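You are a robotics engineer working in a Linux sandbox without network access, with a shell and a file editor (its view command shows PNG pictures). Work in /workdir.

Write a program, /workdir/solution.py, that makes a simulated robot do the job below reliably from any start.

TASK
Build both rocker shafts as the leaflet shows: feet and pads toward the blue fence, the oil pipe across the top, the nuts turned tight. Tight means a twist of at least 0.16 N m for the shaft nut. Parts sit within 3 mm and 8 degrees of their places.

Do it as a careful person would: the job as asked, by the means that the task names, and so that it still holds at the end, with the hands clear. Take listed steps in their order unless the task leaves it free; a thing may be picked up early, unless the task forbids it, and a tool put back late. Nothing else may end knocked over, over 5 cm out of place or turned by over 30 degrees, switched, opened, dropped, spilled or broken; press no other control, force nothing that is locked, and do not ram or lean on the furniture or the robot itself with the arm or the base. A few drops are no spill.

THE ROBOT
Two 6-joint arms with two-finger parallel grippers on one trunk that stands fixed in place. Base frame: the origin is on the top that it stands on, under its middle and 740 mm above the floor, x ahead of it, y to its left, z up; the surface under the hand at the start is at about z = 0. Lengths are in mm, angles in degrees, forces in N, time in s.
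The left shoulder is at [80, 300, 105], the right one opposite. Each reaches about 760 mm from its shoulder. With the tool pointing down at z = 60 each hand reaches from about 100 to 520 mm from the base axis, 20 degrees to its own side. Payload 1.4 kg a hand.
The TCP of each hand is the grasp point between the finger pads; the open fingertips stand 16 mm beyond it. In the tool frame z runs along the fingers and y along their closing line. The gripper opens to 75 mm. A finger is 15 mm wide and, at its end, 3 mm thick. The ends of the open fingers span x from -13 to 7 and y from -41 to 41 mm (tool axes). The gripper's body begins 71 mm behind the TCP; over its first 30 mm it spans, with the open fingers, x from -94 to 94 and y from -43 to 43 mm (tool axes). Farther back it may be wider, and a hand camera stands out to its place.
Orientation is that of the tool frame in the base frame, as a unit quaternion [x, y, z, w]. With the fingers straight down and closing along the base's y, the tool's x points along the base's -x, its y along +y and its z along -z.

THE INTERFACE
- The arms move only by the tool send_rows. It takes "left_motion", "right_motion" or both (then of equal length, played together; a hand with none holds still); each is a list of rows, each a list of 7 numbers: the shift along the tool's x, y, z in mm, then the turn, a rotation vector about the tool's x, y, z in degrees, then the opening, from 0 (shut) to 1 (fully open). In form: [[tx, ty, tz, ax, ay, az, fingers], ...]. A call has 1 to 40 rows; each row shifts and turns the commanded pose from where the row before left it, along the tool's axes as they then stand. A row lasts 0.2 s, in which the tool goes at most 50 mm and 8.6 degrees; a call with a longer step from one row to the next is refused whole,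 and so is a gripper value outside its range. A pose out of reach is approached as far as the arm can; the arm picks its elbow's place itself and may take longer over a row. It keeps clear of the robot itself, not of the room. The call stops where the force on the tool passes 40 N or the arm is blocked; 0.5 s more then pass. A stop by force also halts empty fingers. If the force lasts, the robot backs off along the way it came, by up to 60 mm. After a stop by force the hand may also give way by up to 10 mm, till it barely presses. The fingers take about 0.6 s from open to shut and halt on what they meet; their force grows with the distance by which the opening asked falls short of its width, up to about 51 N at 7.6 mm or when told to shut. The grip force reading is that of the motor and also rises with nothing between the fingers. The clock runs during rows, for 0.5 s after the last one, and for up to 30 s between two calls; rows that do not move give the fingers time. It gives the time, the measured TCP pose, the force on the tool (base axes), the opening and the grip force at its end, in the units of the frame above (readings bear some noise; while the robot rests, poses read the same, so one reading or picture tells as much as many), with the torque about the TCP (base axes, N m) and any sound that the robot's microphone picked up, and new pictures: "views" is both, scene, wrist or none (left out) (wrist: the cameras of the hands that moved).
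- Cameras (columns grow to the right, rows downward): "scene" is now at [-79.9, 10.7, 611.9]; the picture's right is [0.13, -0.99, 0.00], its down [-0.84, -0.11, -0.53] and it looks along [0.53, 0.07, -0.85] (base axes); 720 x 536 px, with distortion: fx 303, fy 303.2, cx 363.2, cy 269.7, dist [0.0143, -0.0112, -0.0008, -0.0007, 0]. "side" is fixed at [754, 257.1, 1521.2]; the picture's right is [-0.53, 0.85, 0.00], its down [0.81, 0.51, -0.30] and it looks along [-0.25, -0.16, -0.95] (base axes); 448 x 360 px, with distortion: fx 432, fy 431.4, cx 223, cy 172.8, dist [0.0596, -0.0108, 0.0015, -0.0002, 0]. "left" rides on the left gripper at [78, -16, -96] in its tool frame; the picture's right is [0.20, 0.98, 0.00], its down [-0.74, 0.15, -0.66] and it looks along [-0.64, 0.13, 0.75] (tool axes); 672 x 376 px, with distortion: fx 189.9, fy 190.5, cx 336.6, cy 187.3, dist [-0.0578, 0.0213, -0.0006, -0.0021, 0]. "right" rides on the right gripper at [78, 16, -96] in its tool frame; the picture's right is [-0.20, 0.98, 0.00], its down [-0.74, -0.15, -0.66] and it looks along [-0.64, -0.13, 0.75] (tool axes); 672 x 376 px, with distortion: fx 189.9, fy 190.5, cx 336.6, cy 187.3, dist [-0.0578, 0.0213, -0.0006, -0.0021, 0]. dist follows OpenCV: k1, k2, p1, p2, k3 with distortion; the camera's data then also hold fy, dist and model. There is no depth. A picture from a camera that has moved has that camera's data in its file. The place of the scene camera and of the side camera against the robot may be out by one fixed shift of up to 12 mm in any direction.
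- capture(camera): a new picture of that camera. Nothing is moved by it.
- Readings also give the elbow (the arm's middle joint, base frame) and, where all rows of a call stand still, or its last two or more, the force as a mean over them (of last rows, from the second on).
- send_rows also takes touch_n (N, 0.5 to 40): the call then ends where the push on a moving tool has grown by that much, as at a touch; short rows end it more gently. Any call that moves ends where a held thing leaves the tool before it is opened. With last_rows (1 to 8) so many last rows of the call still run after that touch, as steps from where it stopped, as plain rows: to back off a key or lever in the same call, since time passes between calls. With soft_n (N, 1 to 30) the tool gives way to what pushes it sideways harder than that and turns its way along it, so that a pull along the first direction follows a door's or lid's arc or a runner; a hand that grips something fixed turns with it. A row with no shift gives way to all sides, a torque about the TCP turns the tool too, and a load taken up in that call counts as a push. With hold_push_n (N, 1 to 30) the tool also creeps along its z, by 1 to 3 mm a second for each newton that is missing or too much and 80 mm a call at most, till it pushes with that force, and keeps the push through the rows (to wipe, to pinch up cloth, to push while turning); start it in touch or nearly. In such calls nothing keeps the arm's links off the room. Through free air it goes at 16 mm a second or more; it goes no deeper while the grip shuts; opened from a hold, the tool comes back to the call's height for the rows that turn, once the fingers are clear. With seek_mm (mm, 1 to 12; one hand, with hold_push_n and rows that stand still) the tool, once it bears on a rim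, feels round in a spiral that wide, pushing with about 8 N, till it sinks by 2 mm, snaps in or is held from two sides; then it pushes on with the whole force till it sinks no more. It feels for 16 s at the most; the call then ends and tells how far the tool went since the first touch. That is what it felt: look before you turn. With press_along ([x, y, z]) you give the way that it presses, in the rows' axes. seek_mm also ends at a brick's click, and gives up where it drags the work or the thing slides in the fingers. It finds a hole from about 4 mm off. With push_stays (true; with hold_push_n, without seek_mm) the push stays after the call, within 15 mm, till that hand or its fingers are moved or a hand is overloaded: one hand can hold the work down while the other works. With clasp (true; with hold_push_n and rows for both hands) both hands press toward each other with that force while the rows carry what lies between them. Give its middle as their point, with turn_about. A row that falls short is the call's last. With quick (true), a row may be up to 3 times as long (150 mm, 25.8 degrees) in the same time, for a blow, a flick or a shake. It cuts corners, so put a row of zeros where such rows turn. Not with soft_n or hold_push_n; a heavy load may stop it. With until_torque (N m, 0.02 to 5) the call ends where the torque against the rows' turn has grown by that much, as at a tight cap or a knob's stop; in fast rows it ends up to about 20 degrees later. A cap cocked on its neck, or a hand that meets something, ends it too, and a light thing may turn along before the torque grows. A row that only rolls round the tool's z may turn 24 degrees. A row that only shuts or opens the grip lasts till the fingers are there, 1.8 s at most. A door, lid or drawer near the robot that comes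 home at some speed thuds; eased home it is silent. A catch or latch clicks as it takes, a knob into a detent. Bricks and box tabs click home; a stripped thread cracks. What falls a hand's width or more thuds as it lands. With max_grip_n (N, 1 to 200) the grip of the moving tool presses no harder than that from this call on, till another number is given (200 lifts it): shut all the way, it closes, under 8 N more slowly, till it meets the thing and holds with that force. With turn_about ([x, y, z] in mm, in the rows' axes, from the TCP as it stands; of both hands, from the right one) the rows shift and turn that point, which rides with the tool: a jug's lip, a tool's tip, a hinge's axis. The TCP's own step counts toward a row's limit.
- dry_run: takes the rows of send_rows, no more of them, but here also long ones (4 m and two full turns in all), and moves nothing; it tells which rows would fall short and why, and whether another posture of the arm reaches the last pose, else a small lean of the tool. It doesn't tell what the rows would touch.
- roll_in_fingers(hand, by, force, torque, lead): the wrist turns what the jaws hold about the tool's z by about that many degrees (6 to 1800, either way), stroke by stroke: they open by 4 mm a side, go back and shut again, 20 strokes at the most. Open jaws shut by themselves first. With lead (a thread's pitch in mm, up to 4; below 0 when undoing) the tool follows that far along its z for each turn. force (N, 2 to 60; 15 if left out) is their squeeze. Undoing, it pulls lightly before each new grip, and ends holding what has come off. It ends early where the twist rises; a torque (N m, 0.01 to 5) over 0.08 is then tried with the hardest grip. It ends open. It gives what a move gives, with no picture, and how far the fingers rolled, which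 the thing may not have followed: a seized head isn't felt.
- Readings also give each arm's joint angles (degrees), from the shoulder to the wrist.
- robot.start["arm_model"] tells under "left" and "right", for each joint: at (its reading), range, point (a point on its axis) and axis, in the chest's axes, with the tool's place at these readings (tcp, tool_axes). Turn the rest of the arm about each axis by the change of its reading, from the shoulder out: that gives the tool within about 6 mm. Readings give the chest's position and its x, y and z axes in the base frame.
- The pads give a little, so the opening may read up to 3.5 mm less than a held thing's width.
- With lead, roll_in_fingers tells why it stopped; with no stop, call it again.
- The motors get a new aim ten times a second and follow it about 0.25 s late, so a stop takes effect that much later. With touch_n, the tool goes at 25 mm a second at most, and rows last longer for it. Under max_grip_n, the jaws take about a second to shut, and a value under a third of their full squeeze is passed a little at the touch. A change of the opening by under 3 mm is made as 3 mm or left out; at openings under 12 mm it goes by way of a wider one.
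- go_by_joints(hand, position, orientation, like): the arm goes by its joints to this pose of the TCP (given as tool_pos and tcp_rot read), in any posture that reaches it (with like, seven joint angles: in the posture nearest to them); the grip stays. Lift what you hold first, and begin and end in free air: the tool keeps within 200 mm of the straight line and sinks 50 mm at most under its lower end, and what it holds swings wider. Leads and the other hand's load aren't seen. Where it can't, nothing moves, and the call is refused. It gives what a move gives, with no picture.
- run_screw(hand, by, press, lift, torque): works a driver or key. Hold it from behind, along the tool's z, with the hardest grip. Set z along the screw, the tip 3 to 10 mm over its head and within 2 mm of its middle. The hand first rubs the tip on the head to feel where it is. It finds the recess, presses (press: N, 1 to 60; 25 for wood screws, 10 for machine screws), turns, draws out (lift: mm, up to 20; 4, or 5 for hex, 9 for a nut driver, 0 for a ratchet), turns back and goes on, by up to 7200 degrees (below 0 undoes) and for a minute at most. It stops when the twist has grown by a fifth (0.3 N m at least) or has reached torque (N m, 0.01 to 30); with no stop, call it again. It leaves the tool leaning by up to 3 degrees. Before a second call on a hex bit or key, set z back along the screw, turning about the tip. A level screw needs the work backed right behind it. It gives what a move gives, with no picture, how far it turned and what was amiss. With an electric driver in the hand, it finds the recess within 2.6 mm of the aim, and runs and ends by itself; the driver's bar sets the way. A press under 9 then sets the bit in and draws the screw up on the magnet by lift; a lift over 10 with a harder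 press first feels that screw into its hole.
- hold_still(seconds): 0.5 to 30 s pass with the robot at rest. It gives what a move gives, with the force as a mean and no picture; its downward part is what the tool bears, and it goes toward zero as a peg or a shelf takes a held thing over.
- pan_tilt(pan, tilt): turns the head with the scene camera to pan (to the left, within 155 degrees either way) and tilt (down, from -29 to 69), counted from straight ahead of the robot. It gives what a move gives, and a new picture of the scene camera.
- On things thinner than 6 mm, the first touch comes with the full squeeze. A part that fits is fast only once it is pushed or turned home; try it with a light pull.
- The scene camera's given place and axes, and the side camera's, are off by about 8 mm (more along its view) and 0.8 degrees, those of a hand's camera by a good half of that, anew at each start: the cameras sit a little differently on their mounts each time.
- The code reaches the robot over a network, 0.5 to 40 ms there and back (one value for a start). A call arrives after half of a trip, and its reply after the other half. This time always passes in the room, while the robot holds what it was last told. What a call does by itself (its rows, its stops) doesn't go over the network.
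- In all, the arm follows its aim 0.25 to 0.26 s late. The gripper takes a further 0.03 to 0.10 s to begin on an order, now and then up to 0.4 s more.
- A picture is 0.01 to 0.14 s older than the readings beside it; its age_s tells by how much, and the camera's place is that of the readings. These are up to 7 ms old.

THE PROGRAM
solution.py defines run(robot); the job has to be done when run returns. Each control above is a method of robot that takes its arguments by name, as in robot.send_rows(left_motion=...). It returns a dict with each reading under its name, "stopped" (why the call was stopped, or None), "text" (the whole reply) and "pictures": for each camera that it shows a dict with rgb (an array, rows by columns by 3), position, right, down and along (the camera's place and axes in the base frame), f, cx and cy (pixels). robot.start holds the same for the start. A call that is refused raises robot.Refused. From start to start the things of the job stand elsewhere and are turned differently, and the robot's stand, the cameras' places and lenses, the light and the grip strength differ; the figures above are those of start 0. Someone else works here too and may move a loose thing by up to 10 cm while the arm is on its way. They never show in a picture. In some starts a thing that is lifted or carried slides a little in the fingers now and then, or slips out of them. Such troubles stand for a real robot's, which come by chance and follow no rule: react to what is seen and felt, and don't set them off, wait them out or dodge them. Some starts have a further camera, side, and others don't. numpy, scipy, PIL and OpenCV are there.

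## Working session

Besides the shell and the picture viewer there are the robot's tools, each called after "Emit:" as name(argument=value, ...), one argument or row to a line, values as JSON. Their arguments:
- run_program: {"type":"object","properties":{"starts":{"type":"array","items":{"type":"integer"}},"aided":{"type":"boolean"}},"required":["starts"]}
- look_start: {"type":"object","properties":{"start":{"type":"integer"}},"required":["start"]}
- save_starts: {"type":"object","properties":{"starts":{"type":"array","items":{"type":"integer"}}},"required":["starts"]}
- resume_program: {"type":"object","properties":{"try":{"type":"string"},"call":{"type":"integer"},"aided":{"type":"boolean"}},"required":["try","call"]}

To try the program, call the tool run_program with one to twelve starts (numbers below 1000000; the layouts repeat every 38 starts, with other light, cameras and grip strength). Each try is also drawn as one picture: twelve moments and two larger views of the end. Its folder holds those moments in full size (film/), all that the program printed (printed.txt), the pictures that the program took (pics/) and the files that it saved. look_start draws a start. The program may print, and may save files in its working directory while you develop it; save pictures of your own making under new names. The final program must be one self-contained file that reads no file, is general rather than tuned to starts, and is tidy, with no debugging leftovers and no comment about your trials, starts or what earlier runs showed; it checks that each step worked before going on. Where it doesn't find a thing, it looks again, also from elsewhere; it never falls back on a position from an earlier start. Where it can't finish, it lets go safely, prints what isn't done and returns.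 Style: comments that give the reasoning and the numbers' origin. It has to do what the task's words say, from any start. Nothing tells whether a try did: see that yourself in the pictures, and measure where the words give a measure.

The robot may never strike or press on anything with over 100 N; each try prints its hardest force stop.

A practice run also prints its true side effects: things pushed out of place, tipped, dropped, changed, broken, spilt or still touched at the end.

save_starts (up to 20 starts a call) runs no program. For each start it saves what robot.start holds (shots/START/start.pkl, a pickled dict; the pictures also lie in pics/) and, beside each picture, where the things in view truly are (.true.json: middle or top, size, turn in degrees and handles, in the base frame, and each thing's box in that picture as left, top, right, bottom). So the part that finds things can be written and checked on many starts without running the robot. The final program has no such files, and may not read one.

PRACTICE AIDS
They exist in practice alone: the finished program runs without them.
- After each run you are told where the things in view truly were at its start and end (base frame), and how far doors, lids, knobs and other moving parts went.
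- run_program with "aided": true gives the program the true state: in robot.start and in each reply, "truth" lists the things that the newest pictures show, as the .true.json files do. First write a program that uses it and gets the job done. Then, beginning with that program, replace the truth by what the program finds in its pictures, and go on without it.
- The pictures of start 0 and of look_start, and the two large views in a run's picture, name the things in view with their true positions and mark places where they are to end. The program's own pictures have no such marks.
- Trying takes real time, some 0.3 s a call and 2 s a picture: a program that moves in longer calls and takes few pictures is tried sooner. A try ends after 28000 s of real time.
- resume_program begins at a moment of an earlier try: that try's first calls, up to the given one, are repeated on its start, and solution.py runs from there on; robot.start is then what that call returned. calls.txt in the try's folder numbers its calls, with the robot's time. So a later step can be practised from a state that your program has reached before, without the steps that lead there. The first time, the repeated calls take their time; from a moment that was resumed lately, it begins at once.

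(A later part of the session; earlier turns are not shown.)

```bash
cd /workdir; cat src/a_geometry.py src/b_shapes.py src/c_parts.py
```

```text
from itertools import product

import cv2
import numpy as np
from scipy.sparse.csgraph import dijkstra
from scipy.spatial.transform import Rotation

# ----------------------------------------------------------------------------
# Geometry. Poses are 4 x 4 matrices; lengths are in mm and angles in degrees.
# ----------------------------------------------------------------------------
inv = np.linalg.inv
norm = np.linalg.norm


def pose(rot=None, at=(0, 0, 0)):
    rot = np.eye(3) if rot is None else np.asarray(rot)
    at = np.asarray(at, float)
    out = np.zeros(np.broadcast_shapes(rot.shape[:-2], at.shape[:-1]) + (4, 4))
    out[..., :3, :3], out[..., :3, 3], out[..., 3, 3] = rot, at, 1
    return out


def turn(axis, angle):
    """Rotation(s) about the axis 0, 1 or 2."""
    a = np.radians(angle)
    i, j = (axis + 1) % 3, (axis + 2) % 3
    out = np.zeros(np.shape(a) + (3, 3))
    out[..., axis, axis] = 1
    out[..., i, i] = out[..., j, j] = np.cos(a)
    out[..., j, i], out[..., i, j] = np.sin(a), -np.sin(a)
    return out


def flat(x, y, z=0.0, yaw=0.0):
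    """The pose of something that lies level."""
    return pose(turn(2, yaw), np.stack(np.broadcast_arrays(x, y, z), -1))


def nudge(v):
    """The pose of a shift v[:3] and a rotation vector v[3:]."""
    v = np.asarray(v, float)
    return pose(Rotation.from_rotvec(v[..., 3:], degrees=True).as_matrix(), v[..., :3])


def rotvec(rot):
    return Rotation.from_matrix(rot).as_rotvec(degrees=True)


def six(frame):
    """The inverse of nudge."""
    return np.concatenate([frame[..., :3, 3], rotvec(frame[..., :3, :3])], -1)


def place(frame, points):
    """Points of a frame (or of a stack of frames) in the frame above it."""
    return points @ np.swapaxes(frame[..., :3, :3], -1, -2) + frame[..., None, :3, 3]


def shifted(frame, by):
    out = frame.copy()
    out[..., :3, 3] += by
    return out


def yaw_of(frame):
    return np.degrees(np.arctan2(frame[..., 1, 0] - frame[..., 0, 1],
                                 frame[..., 0, 0] + frame[..., 1, 1]))


def lean_of(frame):
    return np.degrees(np.arccos(np.clip(frame[..., 2, 2], -1, 1)))


def wrap(angle, period=360.0):
    return (angle + period / 2) % period - period / 2


def attitude(heading, pitch):
    """Fingers down, then swung toward the heading by pitch: the closing line stays level."""
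    return turn(2, heading) @ turn(1, 180.0 - np.asarray(pitch))


def between(a, b, steps):
    """Poses on the straight way from a (left out) to b."""
    t = np.arange(1, steps + 1)[:, None] / steps
    swing = Rotation.from_rotvec(t * rotvec(a[:3, :3].T @ b[:3, :3]), degrees=True)
    return pose(a[:3, :3] @ swing.as_matrix(), a[:3, 3] + t * (b[:3, 3] - a[:3, 3]))


# ----------------------------------------------------------------------------
# The arm's kinematics, with the lengths that robot.start["arm_model"] gives.
# Joints: base yaw, shoulder, elbow, wrist pitch, wrist yaw, roll; the same signs for both arms.
# ----------------------------------------------------------------------------
SIDE = {"left": 1, "right": -1}
OTHER = {"left": "right", "right": "left"}
BASE = {hand: np.array([60.0, 300.0 * side, 0.0]) for hand, side in SIDE.items()}
SHOULDER = (20.0, 105.0)            # out from the base axis, and up
UPPER_ARM, FOREARM, WRIST = 264.0, 252.2, 74.0
FOREARM_CRANK = 13.76               # the forearm's line against the elbow's reading
TCP_FROM_WRIST = np.array([43.95, 0.0, 166.3])   # the fingers stand off the roll axis
JOINT_LOW = np.array([-148.0, -88, 2, -88, -88, -118])
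JOINT_HIGH = np.array([148.0, 118, 175, 88, 88, 118])


def links(hand, q):
    """The shoulder, elbow and wrist points and the tool's pose for joint angles q[..., 6]."""
    q = np.asarray(q, float)
    yaw = turn(2, q[..., 0])

    def along(angle, length):
        return (yaw @ turn(1, angle))[..., 2] * length

    shoulder = BASE[hand] + yaw @ np.array([SHOULDER[0], 0, SHOULDER[1]])
    elbow = shoulder + along(q[..., 1], UPPER_ARM)
    wrist = elbow + along(q[..., 1] + q[..., 2] - FOREARM_CRANK, FOREARM)
    pitch = q[..., 1:4].sum(-1)
    pivot = wrist + along(pitch, WRIST)
    rot = yaw @ turn(1, pitch) @ turn(0, q[..., 4]) @ turn(2, q[..., 5])
    return shoulder, elbow, wrist, pivot, pose(rot, pivot + rot @ TCP_FROM_WRIST)


def forward(hand, q):
    return links(hand, q)[-1]


def inverse(hand, tool):
    """Joint angles for tool poses; out of reach the elbow comes out stretched."""
    rot = tool[..., :3, :3]
    pivot = tool[..., :3, 3] - rot @ TCP_FROM_WRIST - BASE[hand]
    yaw = np.degrees(np.arctan2(pivot[..., 1], pivot[..., 0]))
    local = turn(2, -yaw) @ rot
    pitch = np.degrees(np.arctan2(local[..., 0, 2], local[..., 2, 2])) % 360
    side = -np.degrees(np.arcsin(np.clip(local[..., 1, 2], -1, 1)))
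    roll = np.degrees(np.arctan2(local[..., 1, 0], local[..., 1, 1]))
    radius = np.hypot(pivot[..., 0], pivot[..., 1])
    out = radius - SHOULDER[0] - WRIST * np.sin(np.radians(pitch))
    up = pivot[..., 2] - SHOULDER[1] - WRIST * np.cos(np.radians(pitch))
    cosine = (out ** 2 + up ** 2 - UPPER_ARM ** 2 - FOREARM ** 2) / (2 * UPPER_ARM * FOREARM)
    bend = np.arccos(np.clip(cosine, -1, 1))
    lean = np.degrees(np.arctan2(out, up)
                      - np.arctan2(FOREARM * np.sin(bend), UPPER_ARM + FOREARM * np.cos(bend)))
    elbow = np.degrees(bend) + FOREARM_CRANK
    return np.stack([yaw, lean, elbow, pitch - lean - elbow, side, roll], -1)


def leeway(q):
    """How many degrees the joints keep from the nearest limit."""
    angles = np.radians([q[..., 1], q[..., 1] + q[..., 2] - FOREARM_CRANK, q[..., 1:4].sum(-1)])
    radius = SHOULDER[0] + np.tensordot([UPPER_ARM, FOREARM, WRIST], np.sin(angles), 1)
    # A stretched elbow and a wrist over the base axis are singular, so they count as limits.
    return np.minimum(np.minimum(q - JOINT_LOW, JOINT_HIGH - q).min(-1),
                      np.minimum(q[..., 2] - FOREARM_CRANK - 12, (radius - 50) / 4))


def gravity_levers(hand, q):
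    """What gravity does at each joint, from rough link weights (in kg m)."""
    q = np.asarray(q, float)
    shoulder, elbow, wrist, pivot, tool = links(hand, q)
    yaw = turn(2, q[..., 0])
    across = yaw[..., 1]
    grip = pivot + tool[..., :3, :3] @ np.array([5.0, 0, 70])
    masses = [(1.4, (shoulder + elbow) / 2), (1.0, (elbow + wrist) / 2), (0.4, wrist),
              (0.4, pivot), (0.7, grip)]
    joints = [(shoulder, across, 0), (elbow, across, 1), (wrist, across, 3),
              (pivot, (yaw @ turn(1, q[..., 1:4].sum(-1)))[..., 0], 4), (pivot, tool[..., :3, 2], 4)]
    out = [sum(m * (np.cross(at - point, [0, 0, -1]) * axis).sum(-1) for m, at in masses[first:])
           for point, axis, first in joints]
    return np.stack([0 * out[0]] + out, -1) / 1000


# Roughly how many mm the fingertips travel for a degree of each joint.
JOINT_TRAVEL = np.array([7.0, 8, 7, 4.5, 3.2, 1.5])


class Chain:
    """Where an arm truly is for given joint readings: a Kalman filter fed by its own camera.

    The state is the base's error (6), the joints' offsets (6), their give under gravity (6), a
    shift of the tool (3) and a local rest (6) that fades as the arm moves on. The spreads are
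    those of fits to many views of the fixture; the wrist's offsets are by far the largest.
    """
    SPREAD = np.array([12, 12, 6, 0.6, 0.6, 2, 0.1, 0.3, 0.3, 3, 2, 4, 0.01, 0.2, 0.2, 2, 2, 2,
                       2, 1, 4, 0.6, 0.6, 0.6, 0.15, 0.15, 0.15])
    GIVE = np.array([0, 0.35, 0.2, 3, 4, 0])     # degrees per kg m
    LOCAL = slice(21, 27)

    def __init__(self, hand):
        self.hand = hand
        self.state, self.covariance = np.zeros(len(self.SPREAD)), np.diag(self.SPREAD ** 2)

    def parts(self, q, state):
        """The base's correction, the joints' errors and the tool's correction."""
        base = pose(at=BASE[self.hand]) @ nudge(state[..., :6]) @ pose(at=-BASE[self.hand])
        errors = state[..., 6:12] + (self.GIVE + state[..., 12:18]) * gravity_levers(self.hand, q)
        return base, errors, pose(at=state[..., 18:21]) @ nudge(state[..., self.LOCAL])

    def links(self, q):
        """The links in the arm's own frame, and that frame."""
        base, errors, tip = self.parts(q, self.state)
        *points, tool = links(self.hand, q + errors)
        return (*points, tool @ tip, base)

    def tool(self, q, state=None):
        base, errors, tip = self.parts(q, self.state if state is None else state)
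        return base @ forward(self.hand, q + errors) @ tip

    def solve(self, tool):
        """The joint readings that bring the tool to these poses."""
        base, _, tip = self.parts(np.zeros(6), self.state)
        true = inverse(self.hand, inv(base) @ tool @ inv(tip))
        return true - self.parts(true - self.state[6:12], self.state)[1]

    def slopes(self, q):
        return six(inv(self.tool(q)) @ self.tool(q, self.state + 0.01 * np.eye(len(self.state)))).T / 0.01

    def doubt(self, q):
        """The covariance of the tool's pose, as a nudge."""
        slopes = self.slopes(q)
        return slopes @ self.covariance @ slopes.T

    def learn(self, q, found, covariance):
        """Take in a picture's verdict: the tool's nudge and the covariance that is left of doubt."""
        doubt = self.doubt(q)
        gain = self.covariance @ self.slopes(q).T @ inv(doubt)
        self.state = self.state + gain @ found
        self.covariance = self.covariance - gain @ (doubt - covariance) @ gain.T

    def moved(self, distance):
        keep = np.ones(len(self.state))
        keep[self.LOCAL] = np.exp(-distance / 200)
        self.state = self.state * keep
        self.covariance = (self.covariance * np.outer(keep, keep)
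                           + np.diag((1 - keep ** 2) * self.SPREAD ** 2))


# ----------------------------------------------------------------------------
# Shapes: the edges that a camera can see of a thing, and the solids that hide edges.
# ----------------------------------------------------------------------------
def circle(x, y, radius, count=16):
    a = np.arange(count) * 2 * np.pi / count
    return np.c_[x + radius * np.cos(a), y + radius * np.sin(a)]


class Shape:
    """Edge points with their tangents. Where radii isn't 0 the point is on a round bar's axis."""

    def __init__(self):
        self.points, self.tangents, self.radii = np.zeros((0, 3)), np.zeros((0, 3)), np.zeros(0)
        self.solids = []

    def add(self, points, tangents, radius=0.0):
        self.points = np.vstack([self.points, points])
        self.tangents = np.vstack([self.tangents, np.broadcast_to(tangents, np.shape(points))])
        self.radii = np.r_[self.radii, np.broadcast_to(radius, len(points))]

    def line(self, a, b, count, radius=0.0):
        a, b = np.array(a, float), np.array(b, float)
        self.add(a + (np.arange(count)[:, None] + 0.5) / count * (b - a), (b - a) / norm(b - a), radius)

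    def arc(self, x, y, z, radius, count, start=0, end=360):
        a = np.radians(start + (np.arange(count) + 0.5) / count * (end - start))
        self.add(np.c_[x + radius * np.cos(a), y + radius * np.sin(a), z + 0 * a],
                 np.c_[-np.sin(a), np.cos(a), 0 * a])

    def rod(self, a, b, radius, count):
        """A round bar: its two outlines depend on where it is seen from."""
        for signed in {radius, -radius}:
            self.line(a, b, count, signed)

    def prism(self, outline, low, high):
        """An upright convex solid (outline counter-clockwise), kept as half spaces."""
        q = np.array(outline, float)
        side = np.roll(q, -1, 0) - q
        n = np.c_[side[:, 1], -side[:, 0]] / norm(side, axis=1)[:, None]
        self.solids.append(np.vstack([np.c_[n, 0 * n[:, 0], (n * q).sum(1)],
                                      [0, 0, 1, high], [0, 0, -1, -low]]))

    def box(self, x0, x1, y0, y1, z0, z1, bevel, counts, foot=False):
        """A box. Of edges rounded by a bevel only the outline shows."""
        def corners(inset):
            return [(x0 + inset, y0 + inset), (x1 - inset, y0 + inset),
                    (x1 - inset, y1 - inset), (x0 + inset, y1 - inset)]

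        self.prism(corners(0.2 * bevel), z0 + 0.2 * bevel, z1 - 0.2 * bevel)
        ends = corners(bevel)
        for i, (a, b) in enumerate(zip(ends, ends[1:] + ends[:1])):
            for z in (z1 - bevel, z0 + bevel)[:1 + foot]:
                self.rod((*a, z), (*b, z), bevel, counts[i % 2])
            self.rod((*a, z0 + bevel), (*a, z1 - bevel), bevel, counts[2])

    def edges(self, eye):
        toward = eye - self.points
        toward -= self.tangents * (toward * self.tangents).sum(1, keepdims=True)
        far = norm(toward, axis=1, keepdims=True) + 1e-9
        radii = self.radii[:, None]
        near = np.minimum(np.abs(radii) / far, 1.0)
        return self.points + (np.abs(radii) * near * toward + radii * np.sqrt(1 - near ** 2)
                              * np.cross(self.tangents, toward)) / far, self.tangents

    def hides(self, eye, points, shrink=0.4):
        """Which of the points lie behind one of the solids."""
        hidden = np.zeros(len(points), bool)
        for planes in self.solids:
            room = planes[:, 3] - shrink - planes[:, :3] @ eye
            rate = (points - eye) @ planes[:, :3].T
            t = room / np.where(np.abs(rate) < 1e-9, 1e-9, rate)
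            enter = np.where(rate <= -1e-9, t, -np.inf).max(1)
            leave = np.where(rate > -1e-9, t, np.inf).min(1)
            hidden |= (enter < leave) & (enter < 1) & (leave > 0)
        return hidden


# The fixture, measured from hand camera pictures. Its origin is on the bench midway between the
# shafts; x runs along the fence from the IN shaft to the EX shaft, y toward the fence.
SHAFT_X = (-65.0, 65.0)
PLATE = (-135.1, 124.9, -44.4, 75.2, 2.1, 11.7)     # x0, x1, y0, y1, z0, z1; between its bevels
FENCE = (-129.8, 115.7, 30.1, 38.9, 12.0, 151.1)
BLOCK = (-24.2, 24.2, -22.8, 24.5, 12.0, 34.1)      # under each shaft
SEAT_Z, SHOULDER_Z, STUD_TOP = 40.0, 146.0, 176.1
SHAFT_RADIUS, STUD_RADIUS = 9.8, 5.37


def fixture_shape(stacks=(SEAT_Z, SEAT_Z)):
    """stacks: how high the two shafts are covered by parts."""
    shape = Shape()
    shape.box(*PLATE, 0, (24, 12, 1), foot=True)
    shape.box(*FENCE, 4.2, (24, 1, 14))
    shape.line((FENCE[0] + 3, FENCE[2], 14.2), (FENCE[1] - 3, FENCE[2], 14.2), 16)
    for x in (-122.0, 112.0):                       # the washers of the front bolts
        shape.arc(x, -32.1, 15.4, 8.25, 12)
    for x, stack in zip(SHAFT_X, stacks):
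        shape.box(x + BLOCK[0], x + BLOCK[1], *BLOCK[2:], 0, (5, 5, 2))
        shape.arc(x, 0, 36.8, 15, 12)               # the foot of the boss that the parts sit on
        shape.prism(circle(x, 0, SHAFT_RADIUS), BLOCK[5], SHOULDER_Z)
        shape.prism(circle(x, 0, STUD_RADIUS), SHOULDER_Z, STUD_TOP)
        if stack < SHOULDER_Z - 12:
            shape.rod((x, 0, stack + 5), (x, 0, SHOULDER_Z - 3), SHAFT_RADIUS,
                      int((SHOULDER_Z - stack) / 6))
            shape.arc(x, 0, SHOULDER_Z, 9.45, 12)
        if stack < STUD_TOP - 12:
            shape.rod((x, 0, max(stack, SHOULDER_Z) + 4), (x, 0, STUD_TOP - 3), STUD_RADIUS, 8)
            shape.arc(x, 0, STUD_TOP, 5.05, 8)
    return shape


# A finger's outline in the tool frame, measured from the hand cameras: at each z its thickness
# (on the flat face toward the camera, at x = 5.7) and the x of its curved back.
FINGER_Z = np.array([16.0, 8, 0, -10, -25, -40])
FINGER_THICK = np.array([3.0, 4.44, 5.88, 7.52, 13.53, 19.78])
FINGER_BACK = np.array([-2.0, -12.19, -20.21, -28.7, -41.73, -54.52])
FINGER_FACE = 5.7


def finger_outline(side, gap):
    outer = np.c_[FINGER_FACE + 0 * FINGER_Z, side * (gap / 2 + FINGER_THICK), FINGER_Z]
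    inner = np.c_[FINGER_BACK, side * (gap / 2 + 0.051 * (16 - FINGER_Z)), FINGER_Z]
    return outer, inner


def finger_shape(gap):
    shape = Shape()
    for side in (-1, 1):
        outer, inner = finger_outline(side, gap)
        shape.line((FINGER_FACE, side * gap / 2, 16), outer[0], 3)
        for i in range(5):
            shape.line(outer[i], outer[i + 1], 4)
            if i:
                shape.line(inner[i], inner[i + 1], 4)
    return shape


# ----------------------------------------------------------------------------
# The parts, measured from hand camera pictures. A part's origin is the middle of its bore's lower
# end (the pipe's: midway between its eyes), and in its place it has the fixture's axes.
# ----------------------------------------------------------------------------
class Hold:
    """A way to hold a part; tool is the tool's pose in the part's frame."""

    def __init__(self, x, y, toe, heading, pitch, width):
        self.heading, self.pitch, self.width = heading, pitch, width
        rot = attitude(heading, pitch)
        # The fingers' lowest corner lies so far behind (x, y) that the pads are centred on it.
        corner = np.array([x, y, toe]) - (8 - 0.22 * pitch) * turn(2, heading)[:, 0]
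        self.tool = pose(rot, corner - rot @ (FINGER_FACE, 0, FINGER_Z[0]))


class Kind:
    """period: the turn after which it looks the same (0 for round parts).

    discs (x, y, radius, top) cover it from above. A grip is (x, y, heading, play, width): the
    fingers close across the heading, which may be off by play before they touch the part elsewhere.
    toe is the fingertips' height over the part's underside.
    """

    def __init__(self, name, height, period, toe, discs, grips):
        self.name, self.height, self.period = name, height, period
        self.turns = np.arange(0, 360, period or 15)
        self.holds = [Hold(x, y, toe, heading + off, pitch, width) for x, y, heading, play, width in grips
                      for off in np.unique(np.linspace(-play, play, 5)) for pitch in range(5, 50, 5)]
        self.discs, self.shape = np.array(discs, float), Shape()
        self.balls = np.array([(x + u, y + v, z, 4.0) for x, y, radius, top in self.discs
                               for u, v in circle(0, 0, radius - 4, 8 if radius > 9 else 1 + 3 * (radius > 5))
                               for z in {min(4, top / 2), max(top - 4, top / 2)}])

    def blocks(self, frame):
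        return [post(*place(frame, np.array([[x, y, 0]]))[0, :2], radius, frame[2, 3] + top)
                for x, y, radius, top in self.discs]

    def ring(self, x, outer, bore, low, high, arcs=((0, 360),)):
        for start, end in arcs:
            self.shape.arc(x, 0, high, outer, (end - start) // 15, start, end)
            self.shape.arc(x, 0, low, outer, (end - start) // 24, start, end)
        self.shape.arc(x, 0, high, bore, 16)
        self.shape.rod((x, 0, low), (x, 0, high), outer + 0.25, int((high - low) / 4) + 1)
        self.shape.prism(circle(x, 0, outer, 24), low, high)

    def wall(self, a, b, low, high, count):
        self.shape.line((*a, high), (*b, high), count)
        self.shape.line((*a, low), (*b, low), (count + 1) // 2)


def make_round(name, outer, height, toe):
    kind = Kind(name, height, 0, toe, [(0, 0, outer, height)], [(0, 0, 0, 0, 2 * outer)])
    kind.ring(0, outer - 0.15, 10.3, 0.3, height - 0.3)
    return kind


def make_pedestal():
    kind = Kind("pedestal", 22, 360, 5,
                [(0, 0, 17, 22), (-9, 20, 9, 22), (9, 20, 9, 22), (0, 20, 9, 22),
                 (-19, 25.4, 4, 22), (19, 25.4, 4, 22)],
                [(0, 0, 90, 10, 34), (0, 0, 270, 12, 34), (0, 6, 0, 0, 46.4), (0, 6, 180, 0, 46.4)])
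    kind.ring(0, 16.75, 10.45, 0.2, 21.9, ((135, 405),))
    kind.shape.prism([(-22.9, 21.7), (22.9, 21.7), (22.9, 29.4), (-22.9, 29.4)], 0, 21.9)
    kind.shape.prism([(-12.9, 12), (12.9, 12), (17.1, 21.7), (-17.1, 21.7)], 0, 21.9)
    kind.wall((-22.9, 29.4), (22.9, 29.4), 0, 21.9, 12)
    for s in (-1, 1):
        outline = [(s * 12.9, 12), (s * 17.1, 21.7), (s * 22.9, 21.7), (s * 22.9, 29.4)]
        for a, b in zip(outline, outline[1:]):
            kind.wall(a, b, 0, 21.9, 2)
        for corner in outline[2:]:
            kind.shape.line((*corner, 0), (*corner, 21.9), 3)
    return kind


def make_rocker(name, length):
    pad = 8 - length
    kind = Kind(name, 16, 360, 3.5,
                [(0, 0, 17, 16), (-22, 0, 9.5, 15), (-34, 0, 8, 15), (pad, 5.5, 9.5, 15), (22, 0, 9, 15),
                 (36, 0, 8, 16), (36, -12, 7, 15), (36, 15, 5, 13)],
                [(0, 0, 0, 25, 34), (0, 0, 180, 25, 34)])
    kind.ring(0, 16.7, 10.3, 0.3, 15.7, ((42, 138), (222, 318)))
    shape = kind.shape
    shape.prism([(-length, -3.6), (-12, -10.5), (-12, 10.5), (-length, 3.6)], 1.5, 14.2)
    shape.prism([(12, -10.7), (29, -6.8), (29, 6.8), (12, 10.7)], 1.5, 14.2)
    shape.prism(circle(pad, 6.2, 7.9), 1.5, 14.2)
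    kind.wall((-length, -3.6), (-13, -10.4), 1.5, 14.2, 12)
    kind.wall((-13, 10.4), (pad + 9, 6.2), 1.5, 14.2, 8)
    kind.wall((-length, -3.6), (-length, 6.2), 1.5, 14.2, 2)
    shape.arc(pad, 6.2, 14.2, 7.9, 8, 0, 180)
    shape.line((-length, -3.6, 1.5), (-length, -3.6, 14.2), 3)
    for s in (-1, 1):
        kind.wall((13, s * 10.5), (26, s * 7.4), 1.5, 14.2, 4)
    shape.rod((36, -5, 8), (36, 6, 8), 6.8, 3)      # the adjuster's boss, and its screw
    shape.rod((36, 8, 8), (36, 17, 8), 3.9, 3)
    for y in (-18, 20.3):
        shape.line((34, y, 8), (38, y, 8), 2)
    return kind


def make_pipe():
    kind = Kind("pipe", 8, 180, 10,
                [(s * x, 0, r, top) for s in (-1, 1) for x, r, top in (
                    (65, 14, 8), (47, 5, 8), (38, 5, 9), (29, 5, 17), (20, 5, 24), (12, 5, 24), (4, 5, 24))],
                [(0, 0, 0, 0, 8)])
    kind.shape.rod((-19, 0, 19.5), (19, 0, 19.5), 4, 10)
    for s in (-1, 1):
        kind.ring(s * 65, 13.6, 6.65, 0.3, 7.7)
        kind.shape.rod((s * 50, 0, 4), (s * 37, 0, 4), 4, 3)
        kind.shape.rod((s * 33, 0, 6.2), (s * 23, 0, 17.3), 4, 3)
    return kind


def make_nut():
    kind = Kind("nut", 15, 60, 4, [(0, 0, 11.5, 15)], [(0, 0, 0, 0, 19)])
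    corners = circle(0, 0, 10.9, 6)
    kind.shape.prism(corners, 0, 15)
    kind.shape.arc(0, 0, 15, 5.55, 12)
    kind.shape.arc(0, 0, 0.6, 11.2, 14)             # the flange
    for a, b in zip(corners, np.roll(corners, 1, 0)):
        kind.shape.line((*a, 15), (*b, 15), 4)
        kind.shape.line((*a, 2), (*a, 15), 2)
    return kind


PEDESTAL, PIPE, NUT = make_pedestal(), make_pipe(), make_nut()
INLET, EXHAUST = make_rocker("inlet rocker", 59.6), make_rocker("exhaust rocker", 51.6)
WASHER, SLEEVE = make_round("washer", 16, 4, -5), make_round("sleeve", 14, 24, 6)
KINDS = (PEDESTAL, INLET, EXHAUST, WASHER, SLEEVE, PIPE, NUT)
RACK_Z = 12.0       # the washers lie on the ridges of a rack
```

```bash
cd /workdir; cat src/d_vision.py src/e_room.py
```

```text
# ----------------------------------------------------------------------------
# Pictures, and the fitting of shapes to their edges.
# ----------------------------------------------------------------------------
class View:
    """A picture. frame is the camera's pose as read; mask marks where the robot is in the way."""

    def __init__(self, picture):
        self.rgb = np.ascontiguousarray(picture["rgb"])
        self.focal = np.array([picture["f"], picture.get("fy", picture["f"])], float)
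        self.centre = np.array([picture["cx"], picture["cy"]]) - 0.5   # from the first pixel's middle
        self.dist = np.array(picture.get("dist", np.zeros(5)), float)
        u, _, v = np.linalg.svd(np.array([picture[k] for k in ("right", "down", "along")]).T)
        self.frame = pose(u @ v, picture["position"])
        self.mask = np.ones(self.rgb.shape[:2], np.uint8)
        self.mask[2:-2, 2:-2] = 0
        # Logarithms make edges independent of the light's strength and colour. The channels are
        # brightness, red against green and blue against green; 25 damps the grain in the dark.
        log = np.log(cv2.GaussianBlur(self.rgb.astype(np.float32), (0, 0), 0.6) + 25)
        self.tones = np.dstack([log.mean(2), 2 * (log[..., 0] - log[..., 1]),
                                1.5 * (log[..., 2] - log[..., 1])])
        self.slants = {}

    def pixels(self, points):
        """Where points of the camera's frame are in the picture."""
        depth = np.maximum(points[..., 2], 1e-3)
        x, y = points[..., 0] / depth, points[..., 1] / depth
        r = np.minimum(x * x + y * y, 6.0)
        k1, k2, p1, p2, k3 = self.dist
        gain = 1 + r * (k1 + r * (k2 + r * k3))
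        bent = np.stack([x * gain + 2 * p1 * x * y + p2 * (r + 2 * x * x),
                         y * gain + p1 * (r + 2 * y * y) + 2 * p2 * x * y], -1)
        return np.clip(bent * self.focal + self.centre, -9000, 9000)

    def project(self, points):
        return self.pixels(place(inv(self.frame), points.reshape(-1, 3))).reshape(
            points.shape[:-1] + (2,))

    def on_level(self, pixels, z):
        """Where the rays through these pixels meet the height z."""
        matrix = np.array([[self.focal[0], 0, self.centre[0]],
                           [0, self.focal[1], self.centre[1]], [0, 0, 1]])
        plane = cv2.undistortPoints(np.array(pixels, float).reshape(-1, 1, 2), matrix, self.dist)
        rays = np.c_[plane.reshape(-1, 2), np.ones(len(plane))] @ self.frame[:3, :3].T
        eye = self.frame[:3, 3]
        return eye + rays * (z - eye[2]) / np.minimum(rays[:, 2:], -1e-3)

    def shows(self, pixels):
        return sample(self.mask, pixels, cv2.INTER_NEAREST, 1) == 0

    def cover(self, points):
        """Mask the convex hull of points of the camera's frame."""
        points = points[points[:, 2] > 5]
        if len(points) > 2:
            hull = cv2.convexHull(np.round(self.pixels(points)).astype(np.int32))
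            cv2.fillConvexPoly(self.mask, hull, 1)

    def cover_gripper(self, mount, gap):
        to_camera = inv(mount)
        for side in (-1, 1):
            outer, inner = finger_outline(side, gap)
            y = side * gap / 2
            rim = np.vstack([[(6, y + side * 28, -75), (6, y + side * 28, -52)], outer[::-1],
                             [(FINGER_FACE, y, 16)], inner, [(-90, y, -68), (0, y, -75)]])
            rim = np.round(self.pixels(place(to_camera, rim))).astype(np.int32)
            cv2.fillPoly(self.mask, [rim], 1)
            cv2.polylines(self.mask, [rim], True, 1, 3)
        self.cover(place(to_camera, np.array(
            [(x, y, z) for x in (-94, 8) for y in (-68, 68) for z in (-64, -125)], float)))

    def slant(self, blur):
        """The edges' direction as a doubled angle, of length near 1 on any clear edge."""
        if blur not in self.slants:
            gx = cv2.Sobel(self.tones, -1, 1, 0, scale=1 / 8)
            gy = cv2.Sobel(self.tones, -1, 0, 1, scale=1 / 8)
            xx, yy, xy = (gx * gx).sum(2), (gy * gy).sum(2), (gx * gy).sum(2)
            field = np.dstack([xx - yy, 2 * xy]) / (xx + yy + 0.03 ** 2)[..., None]
            self.slants[blur] = cv2.GaussianBlur(field, (0, 0), blur)
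        return self.slants[blur]

    def steps(self, pixels, normals, reach):
        """The three strongest edges along each normal: their offsets (px) and strengths."""
        s = np.arange(-reach - 1, reach + 1.01, 0.5)
        line = pixels[:, None] + s[:, None] * normals[:, None]
        beside = (normals[:, ::-1] * [-1, 1])[:, None]
        profile = sum(sample(self.tones, line + k * beside) for k in (-1, 0, 1)) / 3
        rise = norm(profile[:, 2:] - profile[:, :-2], axis=2)
        a, b, c = rise[:, :-2], rise[:, 1:-1], rise[:, 2:]
        peaks = np.where((b > a) & (b >= c), b, 0)
        offsets = s[2:-2] + 0.5 * np.clip(0.5 * (a - c) / np.minimum(a - 2 * b + c, -1e-6), -0.5, 0.5)
        best = np.argsort(-peaks, 1)[:, :3]
        return np.take_along_axis(offsets, best, 1), np.take_along_axis(peaks, best, 1)


def sample(image, pixels, how=cv2.INTER_LINEAR, outside=0):
    """The image's values at pixels[..., 2]."""
    points = np.asarray(pixels, np.float32).reshape(-1, 2)
    rows = np.zeros((len(points) // 1024 + 1, 1024, 2), np.float32)   # remap wants a 2-D block
    rows.reshape(-1, 2)[:len(points)] = points
    values = cv2.remap(image, rows, None, how, borderValue=outside)
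    return values.reshape((-1,) + image.shape[2:])[:len(points)].reshape(
        np.shape(pixels)[:-1] + image.shape[2:])


class Fit:
    """Fits a shape's pose in the camera's frame, frame_of(x), to the edges of a view.

    x has the prior mean 0 and the given covariance. blockers are (shape, pose) pairs, in the
    shape's own frame, that may hide its edges.
    """

    def __init__(self, view, shape, frame_of, covariance, blockers=()):
        self.view, self.shape, self.frame_of, self.blockers = view, shape, frame_of, blockers
        self.prior = np.diag(np.square(covariance)) if np.ndim(covariance) == 1 else covariance
        self.x = np.zeros(len(self.prior))
        self.support, self.count, self.information = 0.0, 0, 0 * self.prior

    def visible(self, x):
        """The edge points in sight, their pixels and their normals in the picture."""
        frame = self.frame_of(x)
        eye = inv(frame)[:3, 3]
        points, tangents = self.shape.edges(eye)
        seen = place(frame, points)
        pixels = self.view.pixels(seen)
        keep = (seen[:, 2] > 15) & self.view.shows(pixels)
        points, tangents, pixels = points[keep], tangents[keep], pixels[keep]
        keep = ~self.shape.hides(eye, points)
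        for other, where in self.blockers:
            back = inv(where)
            keep &= ~other.hides(place(back, eye[None])[0], place(back, points), -0.7)
        run = self.view.pixels(place(frame, points + 0.1 * tangents)) - pixels
        run /= norm(run, axis=1)[:, None] + 1e-12
        return points[keep], pixels[keep], (run[:, ::-1] * [-1, 1])[keep]

    def search(self, rounds=((4, 3000, 1.2), (2.5, 1500, 0.5), (1.5, 1000, 0.2))):
        """Try poses drawn from the prior on blurred edges, ever closer round the best."""
        draw = np.random.default_rng(0)
        root = np.linalg.cholesky(self.prior)
        for blur, count, spread in rounds:
            points, _, normals = self.visible(self.x)
            if len(points) < 8:
                break
            points, normals = points[::len(points) // 150 + 1], normals[::len(points) // 150 + 1]
            doubled = np.c_[normals[:, 0] ** 2 - normals[:, 1] ** 2, 2 * normals.prod(1)]
            tries = self.x + spread * draw.normal(size=(count, len(self.x))) @ root.T
            tries[0] = self.x
            pixels = self.view.pixels(place(self.frame_of(tries), points))
            score = (sample(self.view.slant(blur), pixels) * doubled).sum(2).mean(1)
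            self.x = tries[score.argmax()]
        return self

    def refine(self, widths=(3, 2.2, 1.6, 1.2, 0.9, 0.7, 0.6, 0.6)):
        """Gauss-Newton steps; each point is drawn to the edges within a shrinking width (px)."""
        pull = inv(self.prior)
        for width in widths:
            points, pixels, normals = self.visible(self.x)
            self.count = len(points)
            if self.count < 8:
                self.support = 0.0
                break
            offsets, strengths = self.view.steps(pixels, normals, np.ceil(2.5 * width + 1))
            shares = np.minimum(strengths, 0.3) ** 2 * np.exp(-0.5 * (offsets / (1.5 * width)) ** 2)
            total = shares.sum(1)
            miss = (shares * offsets).sum(1) / (total + 1e-9)
            trust = total / (total + 0.008)
            moved = self.view.pixels(place(self.frame_of(self.x + 0.01 * np.eye(len(self.x))), points))
            slope = ((moved - pixels) * normals).sum(2).T / 0.01
            # Neighbouring points err alike, so each counts as if it were twice as far off.
            weights = trust / (2 * width) ** 2
            self.information = slope.T @ (slope * weights[:, None])
            self.x = self.x + np.linalg.solve(self.information + pull,
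                                              slope.T @ (weights * miss) - pull @ self.x)
            self.support = trust.mean()
        return self

    def covariance(self):
        return inv(self.information + inv(self.prior))


def nominal_mount(hand):
    """The hand camera's pose in the tool frame, as the readings have it."""
    s = -SIDE[hand]
    u, _, v = np.linalg.svd([[-0.2026 * s, -0.7388, -0.6427], [0.9793, -0.1527 * s, -0.133 * s],
                             [0, -0.6563, 0.7545]])
    return pose(u @ v, (78, 16.3 * s, -96.9))


def fit_mount(view, hand, gap):
    """Where the camera truly sits on the hand, from the outline of the open fingers."""
    nominal = nominal_mount(hand)
    fit = Fit(view, finger_shape(gap), lambda x: inv(nominal @ nudge(x)),
              [2.8, 2.8, 6, 0.25, 0.25, 0.25]).search().refine()
    return nominal @ nudge(fit.x), fit.support


def colour_classes(view):
    """Masks of the bench's green, the fence's blue and what is dark."""
    bright, red, blue = np.moveaxis(cv2.GaussianBlur(view.tones, (0, 0), 1.0), -1, 0)
    greenish = (red < -0.2) & (blue < 0.05)
    level = [np.median(c[greenish]) if greenish.any() else 0 for c in (bright, red, blue)]
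    is_blue = (blue - level[2] > 0.25) & (red - level[1] < 0.1)
    is_green = (np.abs(red - level[1]) < 0.2) & (np.abs(blue - level[2]) < 0.15)
    is_dark = (bright < level[0] - 0.35) & (red - level[1] > 0.2)
    return is_green, is_blue, is_dark


def find_fixture(view):
    """The fixture's level pose from a head camera picture, and how well its edges are met."""
    green, blue, dark = colour_classes(view)
    count, labels, stats, middles = cv2.connectedComponentsWithStats(blue.astype(np.uint8))
    # Probes: blue on the fence's face, dark on the plate before it, green round the plate.
    probes = [(blue, [(x, 31, z) for x in (-125, -110, -30, -10, 10, 30, 95, 111)
                      for z in (40, 70, 100, 125, 141)]),
              (dark, [(x, y, 10) for x in (-128, -105, -25, 0, 25, 105) for y in (-38, -15, 15)]),
              (green, [(x, -55, 0) for x in range(-130, 131, 26)]
               + [(x, y, 0) for x in (-148, 138) for y in (-40, -15, 10)]
               + [(x, 36, 165) for x in range(-120, 111, 30)])]
    best = (0.0, None)
    for k in np.argsort(-stats[1:, cv2.CC_STAT_AREA])[:4] + 1:
        near = view.on_level([middles[k]], 80)[0]
        if stats[k, cv2.CC_STAT_AREA] < 150 or norm(near[:2]) > 1000:
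            continue
        x, y, yaw = [g.ravel() for g in np.meshgrid(
            np.arange(-100, 101, 8.0), np.arange(-100, 101, 8.0), np.arange(-180, 1, 5.0))]
        frames = flat(near[0] + x, near[1] + y, 0, yaw)
        score = sum(sample(cv2.GaussianBlur(mask.astype(np.float32), (0, 0), 1.5),
                           view.project(place(frames, np.array(points, float)))).mean(1)
                    for mask, points in probes)
        if score.max() > best[0]:
            best = (score.max(), frames[score.argmax()])
    if best[0] < 1.5:
        return None, 0.0
    # Free: the fixture's x, y and yaw, and the camera's own error (8 mm, 0.8 degrees).
    fit = Fit(view, fixture_shape(), lambda x: inv(view.frame @ nudge(x[..., 3:])) @ best[1]
              @ flat(x[..., 0], x[..., 1], 0, x[..., 2]), [10, 10, 4, 5, 5, 9, 0.5, 0.5, 0.5])
    fit.search(((2, 3000, 0.7), (1.2, 2000, 0.3))).refine((1.5, 1.2, 1, 0.8, 0.7, 0.6, 0.6))
    view.frame = view.frame @ nudge(fit.x[3:])
    return best[1] @ flat(*fit.x[:2], 0, fit.x[2]), fit.support


# ----------------------------------------------------------------------------
# The room: what the arms must keep clear of, and ways through it.
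# ----------------------------------------------------------------------------
def block(frame, x0, x1, y0, y1, top, radius=0.0):
    """Something that stands on the bench: a rectangle of the frame, widened by radius."""
    x, y, _ = place(frame, np.array([[(x0 + x1) / 2, (y0 + y1) / 2, 0]]))[0]
    yaw = np.radians(yaw_of(frame))
    return (x, y, np.cos(yaw), np.sin(yaw), (x1 - x0) / 2, (y1 - y0) / 2, radius, top)


def post(x, y, radius, top):
    return (x, y, 1.0, 0.0, 0.0, 0.0, radius, top)


def block_gaps(blocks, balls):
    """The distance from the nearest block for each of balls[..., (x, y, z, radius)]."""
    x, y, z, size = (np.ascontiguousarray(balls[..., k], np.float32) for k in range(4))
    gaps = np.full(x.shape, 99.0, np.float32)
    if not x.size:
        return gaps
    low, high, lowest = [(v - size).min() for v in (x, y)], [(v + size).max() for v in (x, y)], (z - size).min()
    for bx, by, cos, sin, half_x, half_y, radius, top in np.array(blocks, np.float32):
        reach = half_x + half_y + radius + 40
        if lowest > top + 40 or not (low[0] - reach < bx < high[0] + reach
                                     and low[1] - reach < by < high[1] + reach):
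            continue
        u = np.abs((x - bx) * cos + (y - by) * sin) - half_x
        v = np.abs((y - by) * cos - (x - bx) * sin) - half_y
        side = np.hypot(np.maximum(u, 0), np.maximum(v, 0)) + np.minimum(np.maximum(u, v), 0) - radius
        above = z - top
        gaps = np.minimum(gaps, np.hypot(np.maximum(side, 0), np.maximum(above, 0))
                          + np.minimum(np.maximum(side, above), 0) - size)
    return gaps


def finger_balls(gap):
    """Both fingers as small balls (x, y, z, radius) along their edges, in the tool frame."""
    balls = []
    for z in (14.5, 8, 1, -7, -16, -25, -34, -43, -52, -62):
        thick = np.interp(-z, [*-FINGER_Z, 52], [*FINGER_THICK, 28]) - 1.5
        back = np.interp(-z, [*-FINGER_Z, 70], [*FINGER_BACK, -90]) + 1.5
        face = FINGER_FACE - 1
        section = [(face, thick), (back, 1.5 + 0.05 * (16 - z))]
        if z < 5:
            section += [(face, 1.5), ((face + back) / 2, 0.5 * thick + 2)]
        if z < -20:
            section += [(face, thick / 2), (0.75 * face + 0.25 * back, 0.75 * thick + 1),
                        (0.25 * face + 0.75 * back, 0.25 * thick + 3)]
        balls += [(x, side * (gap / 2 + y), z, 1.5) for x, y in section for side in (-1, 1)]
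    return np.array(balls)


def body_balls(hand):
    """The gripper's body (x from -94 to 8, y within 43, from z = -71 back), camera and wrist."""
    camera = nominal_mount(hand)[:3, 3]
    balls = [(x, y, -84, 14) for x in (-80, -61, -43, -24, -6) for y in (-30, -10, 10, 30)]
    balls += [(x, y, -76, 10) for x in (-20, -2) for y in (-56, 56)]
    balls += [(-44.5, 0, z, r) for z, r in ((-122, 48), (-150, 38), (-175, 38))]
    balls += [(*camera, 21)] + [(x, camera[1] * x / 78, -108, 13) for x in (18, 38, 58)]
    return np.array(balls, float)


def carried(frames, balls):
    """Balls of a frame (or of a stack of frames) in the frame above it."""
    at = place(frames, balls[..., :3])
    return np.concatenate([at, np.broadcast_to(balls[..., 3:], at.shape[:-1] + (1,))], -1)


def segment_gaps(a, b, balls):
    """The distances of balls[n, m] from the segments a[n] to b[n]."""
    along, offset = (b - a)[:, None], balls[..., :3] - a[:, None]
    share = np.clip((offset * along).sum(-1) / (along ** 2).sum(-1), 0, 1)
    return norm(offset - share[..., None] * along, axis=-1) - balls[..., 3]


MAST = [post(0, 0, 32, 700), post(0, 0, 48, 75)]


class Room:
    """Blocks on the bench. big(points) tells the level distance from the large things round it."""

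    def __init__(self, blocks, big=None):
        self.blocks, self.big = list(blocks), big

    def gaps(self, balls, bench=True):
        gaps = block_gaps(self.blocks, balls)
        if self.big is not None:
            gaps = np.minimum(gaps, self.big(balls))
        return np.minimum(gaps, balls[..., 2] - balls[..., 3]) if bench else gaps

    def bulk(self, chain, q):
        """How far the gripper's body and the arm keep from the room and from the robot."""
        shoulder, elbow, wrist, pivot, tool, base = chain.links(q)
        body = carried(tool, body_balls(chain.hand))
        # The motor of the wrist's yaw stands out along that joint's axis.
        motor = pivot + 80 / WRIST * np.cross(pivot - wrist, turn(2, q[:, 0])[..., 1])
        arm = [np.c_[a + t * (b - a), np.full(len(a), r)] for a, b, r, shares in (
            (shoulder, elbow, 45, (0.4, 0.7, 1)), (elbow, wrist, 42, (0.25, 0.5, 0.75, 1)),
            (wrist, pivot, 38, (0.5, 1)), (pivot, motor, 36, (0.6, 1))) for t in shares]
        every = np.concatenate([body, np.stack(arm, 1)], 1)
        other = post(*BASE[OTHER[chain.hand]][:2], 75, 450)     # it is parked, upright
        own = np.minimum(block_gaps([post(*BASE[chain.hand][:2], 48, 140)], body),
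                         segment_gaps(shoulder, elbow, body) - 36)
        return np.minimum(np.minimum(self.gaps(carried(base, every)),
                                     block_gaps(MAST + [other], every)).min(1), own.min(1))

    def tips(self, chain, tool, balls, bench=True):
        """How far the fingers, or what they hold, keep from the room and from the robot."""
        balls = carried(tool, balls)
        robot = MAST + [post(*base[:2], 48, 140) for base in BASE.values()]
        own = carried(inv(chain.links(np.zeros(6))[-1]), balls)
        return np.minimum(self.gaps(balls, bench), block_gaps(robot, own)).min(-1)

    def clearance(self, chain, q, balls):
        return np.minimum(self.bulk(chain, q), self.tips(chain, chain.tool(q), balls))


def joint_line(a, b, step):
    steps = int(norm((b - a) * JOINT_TRAVEL) / step) + 1
    return a + (b - a) * np.arange(steps + 1)[:, None] / steps


def find_way(room, chain, start, goal, balls, margin=22.0):
    """Joint postures from start to goal with clear straight joint moves between them, or None.

    Near an end that is itself closer than the margin, the way need only open out from it.
    """
    ends = np.array([start, goal])
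    end_gaps = room.clearance(chain, ends, balls)

    def clear(a, b):
        line = joint_line(a, b, 12)
        apart = norm((line[:, None] - ends) * JOINT_TRAVEL, axis=2)
        need = np.minimum((end_gaps - 1 + 0.12 * np.maximum(apart - 15, 0)).min(1), margin)
        return leeway(line).min() > min(0, leeway(ends).min() - 1) and all((room.clearance(chain, line[part], balls) >= need[part]).all()
                   for part in (slice(2, None, 4), slice(None)))

    if clear(start, goal):
        return [start, goal]
    # Stops on the way: the ends raised and drawn in, and postures scattered round the direct line.
    draw = np.random.default_rng(0)
    stops = [q + (0, -back, back - lift - fold, fold, 0, 0) for q in (start, (start + goal) / 2, goal)
             for back in (0, 12, 28) for lift in (0, 10, 22, 38) for fold in (0, -15)]
    stops += list(start + draw.random((160, 1)) * (goal - start) + (0, -12, -5, -5, 0, 0)
                  + draw.normal(size=(160, 6)) * (22, 20, 20, 18, 15, 25))
    stops = np.clip(stops, JOINT_LOW + (3, 45, 28, 3, 3, 3), JOINT_HIGH - 3)
    stops = stops[(room.clearance(chain, stops, balls) > margin + 4) & (leeway(stops) > 2)]
    nodes = np.vstack([ends, stops])
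    lengths = norm((nodes[:, None] - nodes) * JOINT_TRAVEL, axis=2) + 40
    lengths[0, 1] = lengths[1, 0] = np.inf
    checked = set()
    for _ in range(400):   # the shortest way so far is checked, and blocked legs are struck out
        total, before = dijkstra(lengths, indices=0, return_predecessors=True)
        if not np.isfinite(total[1]):
            break
        way = [1]
        while way[-1]:
            way.append(before[way[-1]])
        for leg in zip(way, way[1:]):
            if leg not in checked and not clear(nodes[leg[0]], nodes[leg[1]]):
                lengths[leg] = lengths[leg[::-1]] = np.inf
                break
            checked.add(leg)
        else:
            return list(nodes[way[::-1]])
    return None


def fixture_blocks(fixture):
    """The plate, the fence with the ribs behind it (as steps) and the blocks under the shafts."""
    x0, x1, y0, y1, _, top = FENCE
    return ([block(fixture, *PLATE[:4], 16), block(fixture, x0, x1, y0, y1, top)]
            + [block(fixture, x0, x1, y0, y, z) for y, z in ((46, 125), (57, 92), (68, 58))]
            + [block(fixture, x + BLOCK[0], x + BLOCK[1], *BLOCK[2:4], SEAT_Z) for x in SHAFT_X])


def shaft_blocks(fixture, x):
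    return [block(fixture, x, x, 0, 0, SHOULDER_Z, SHAFT_RADIUS),
            block(fixture, x, x, 0, 0, STUD_TOP, STUD_RADIUS + 1)]
```

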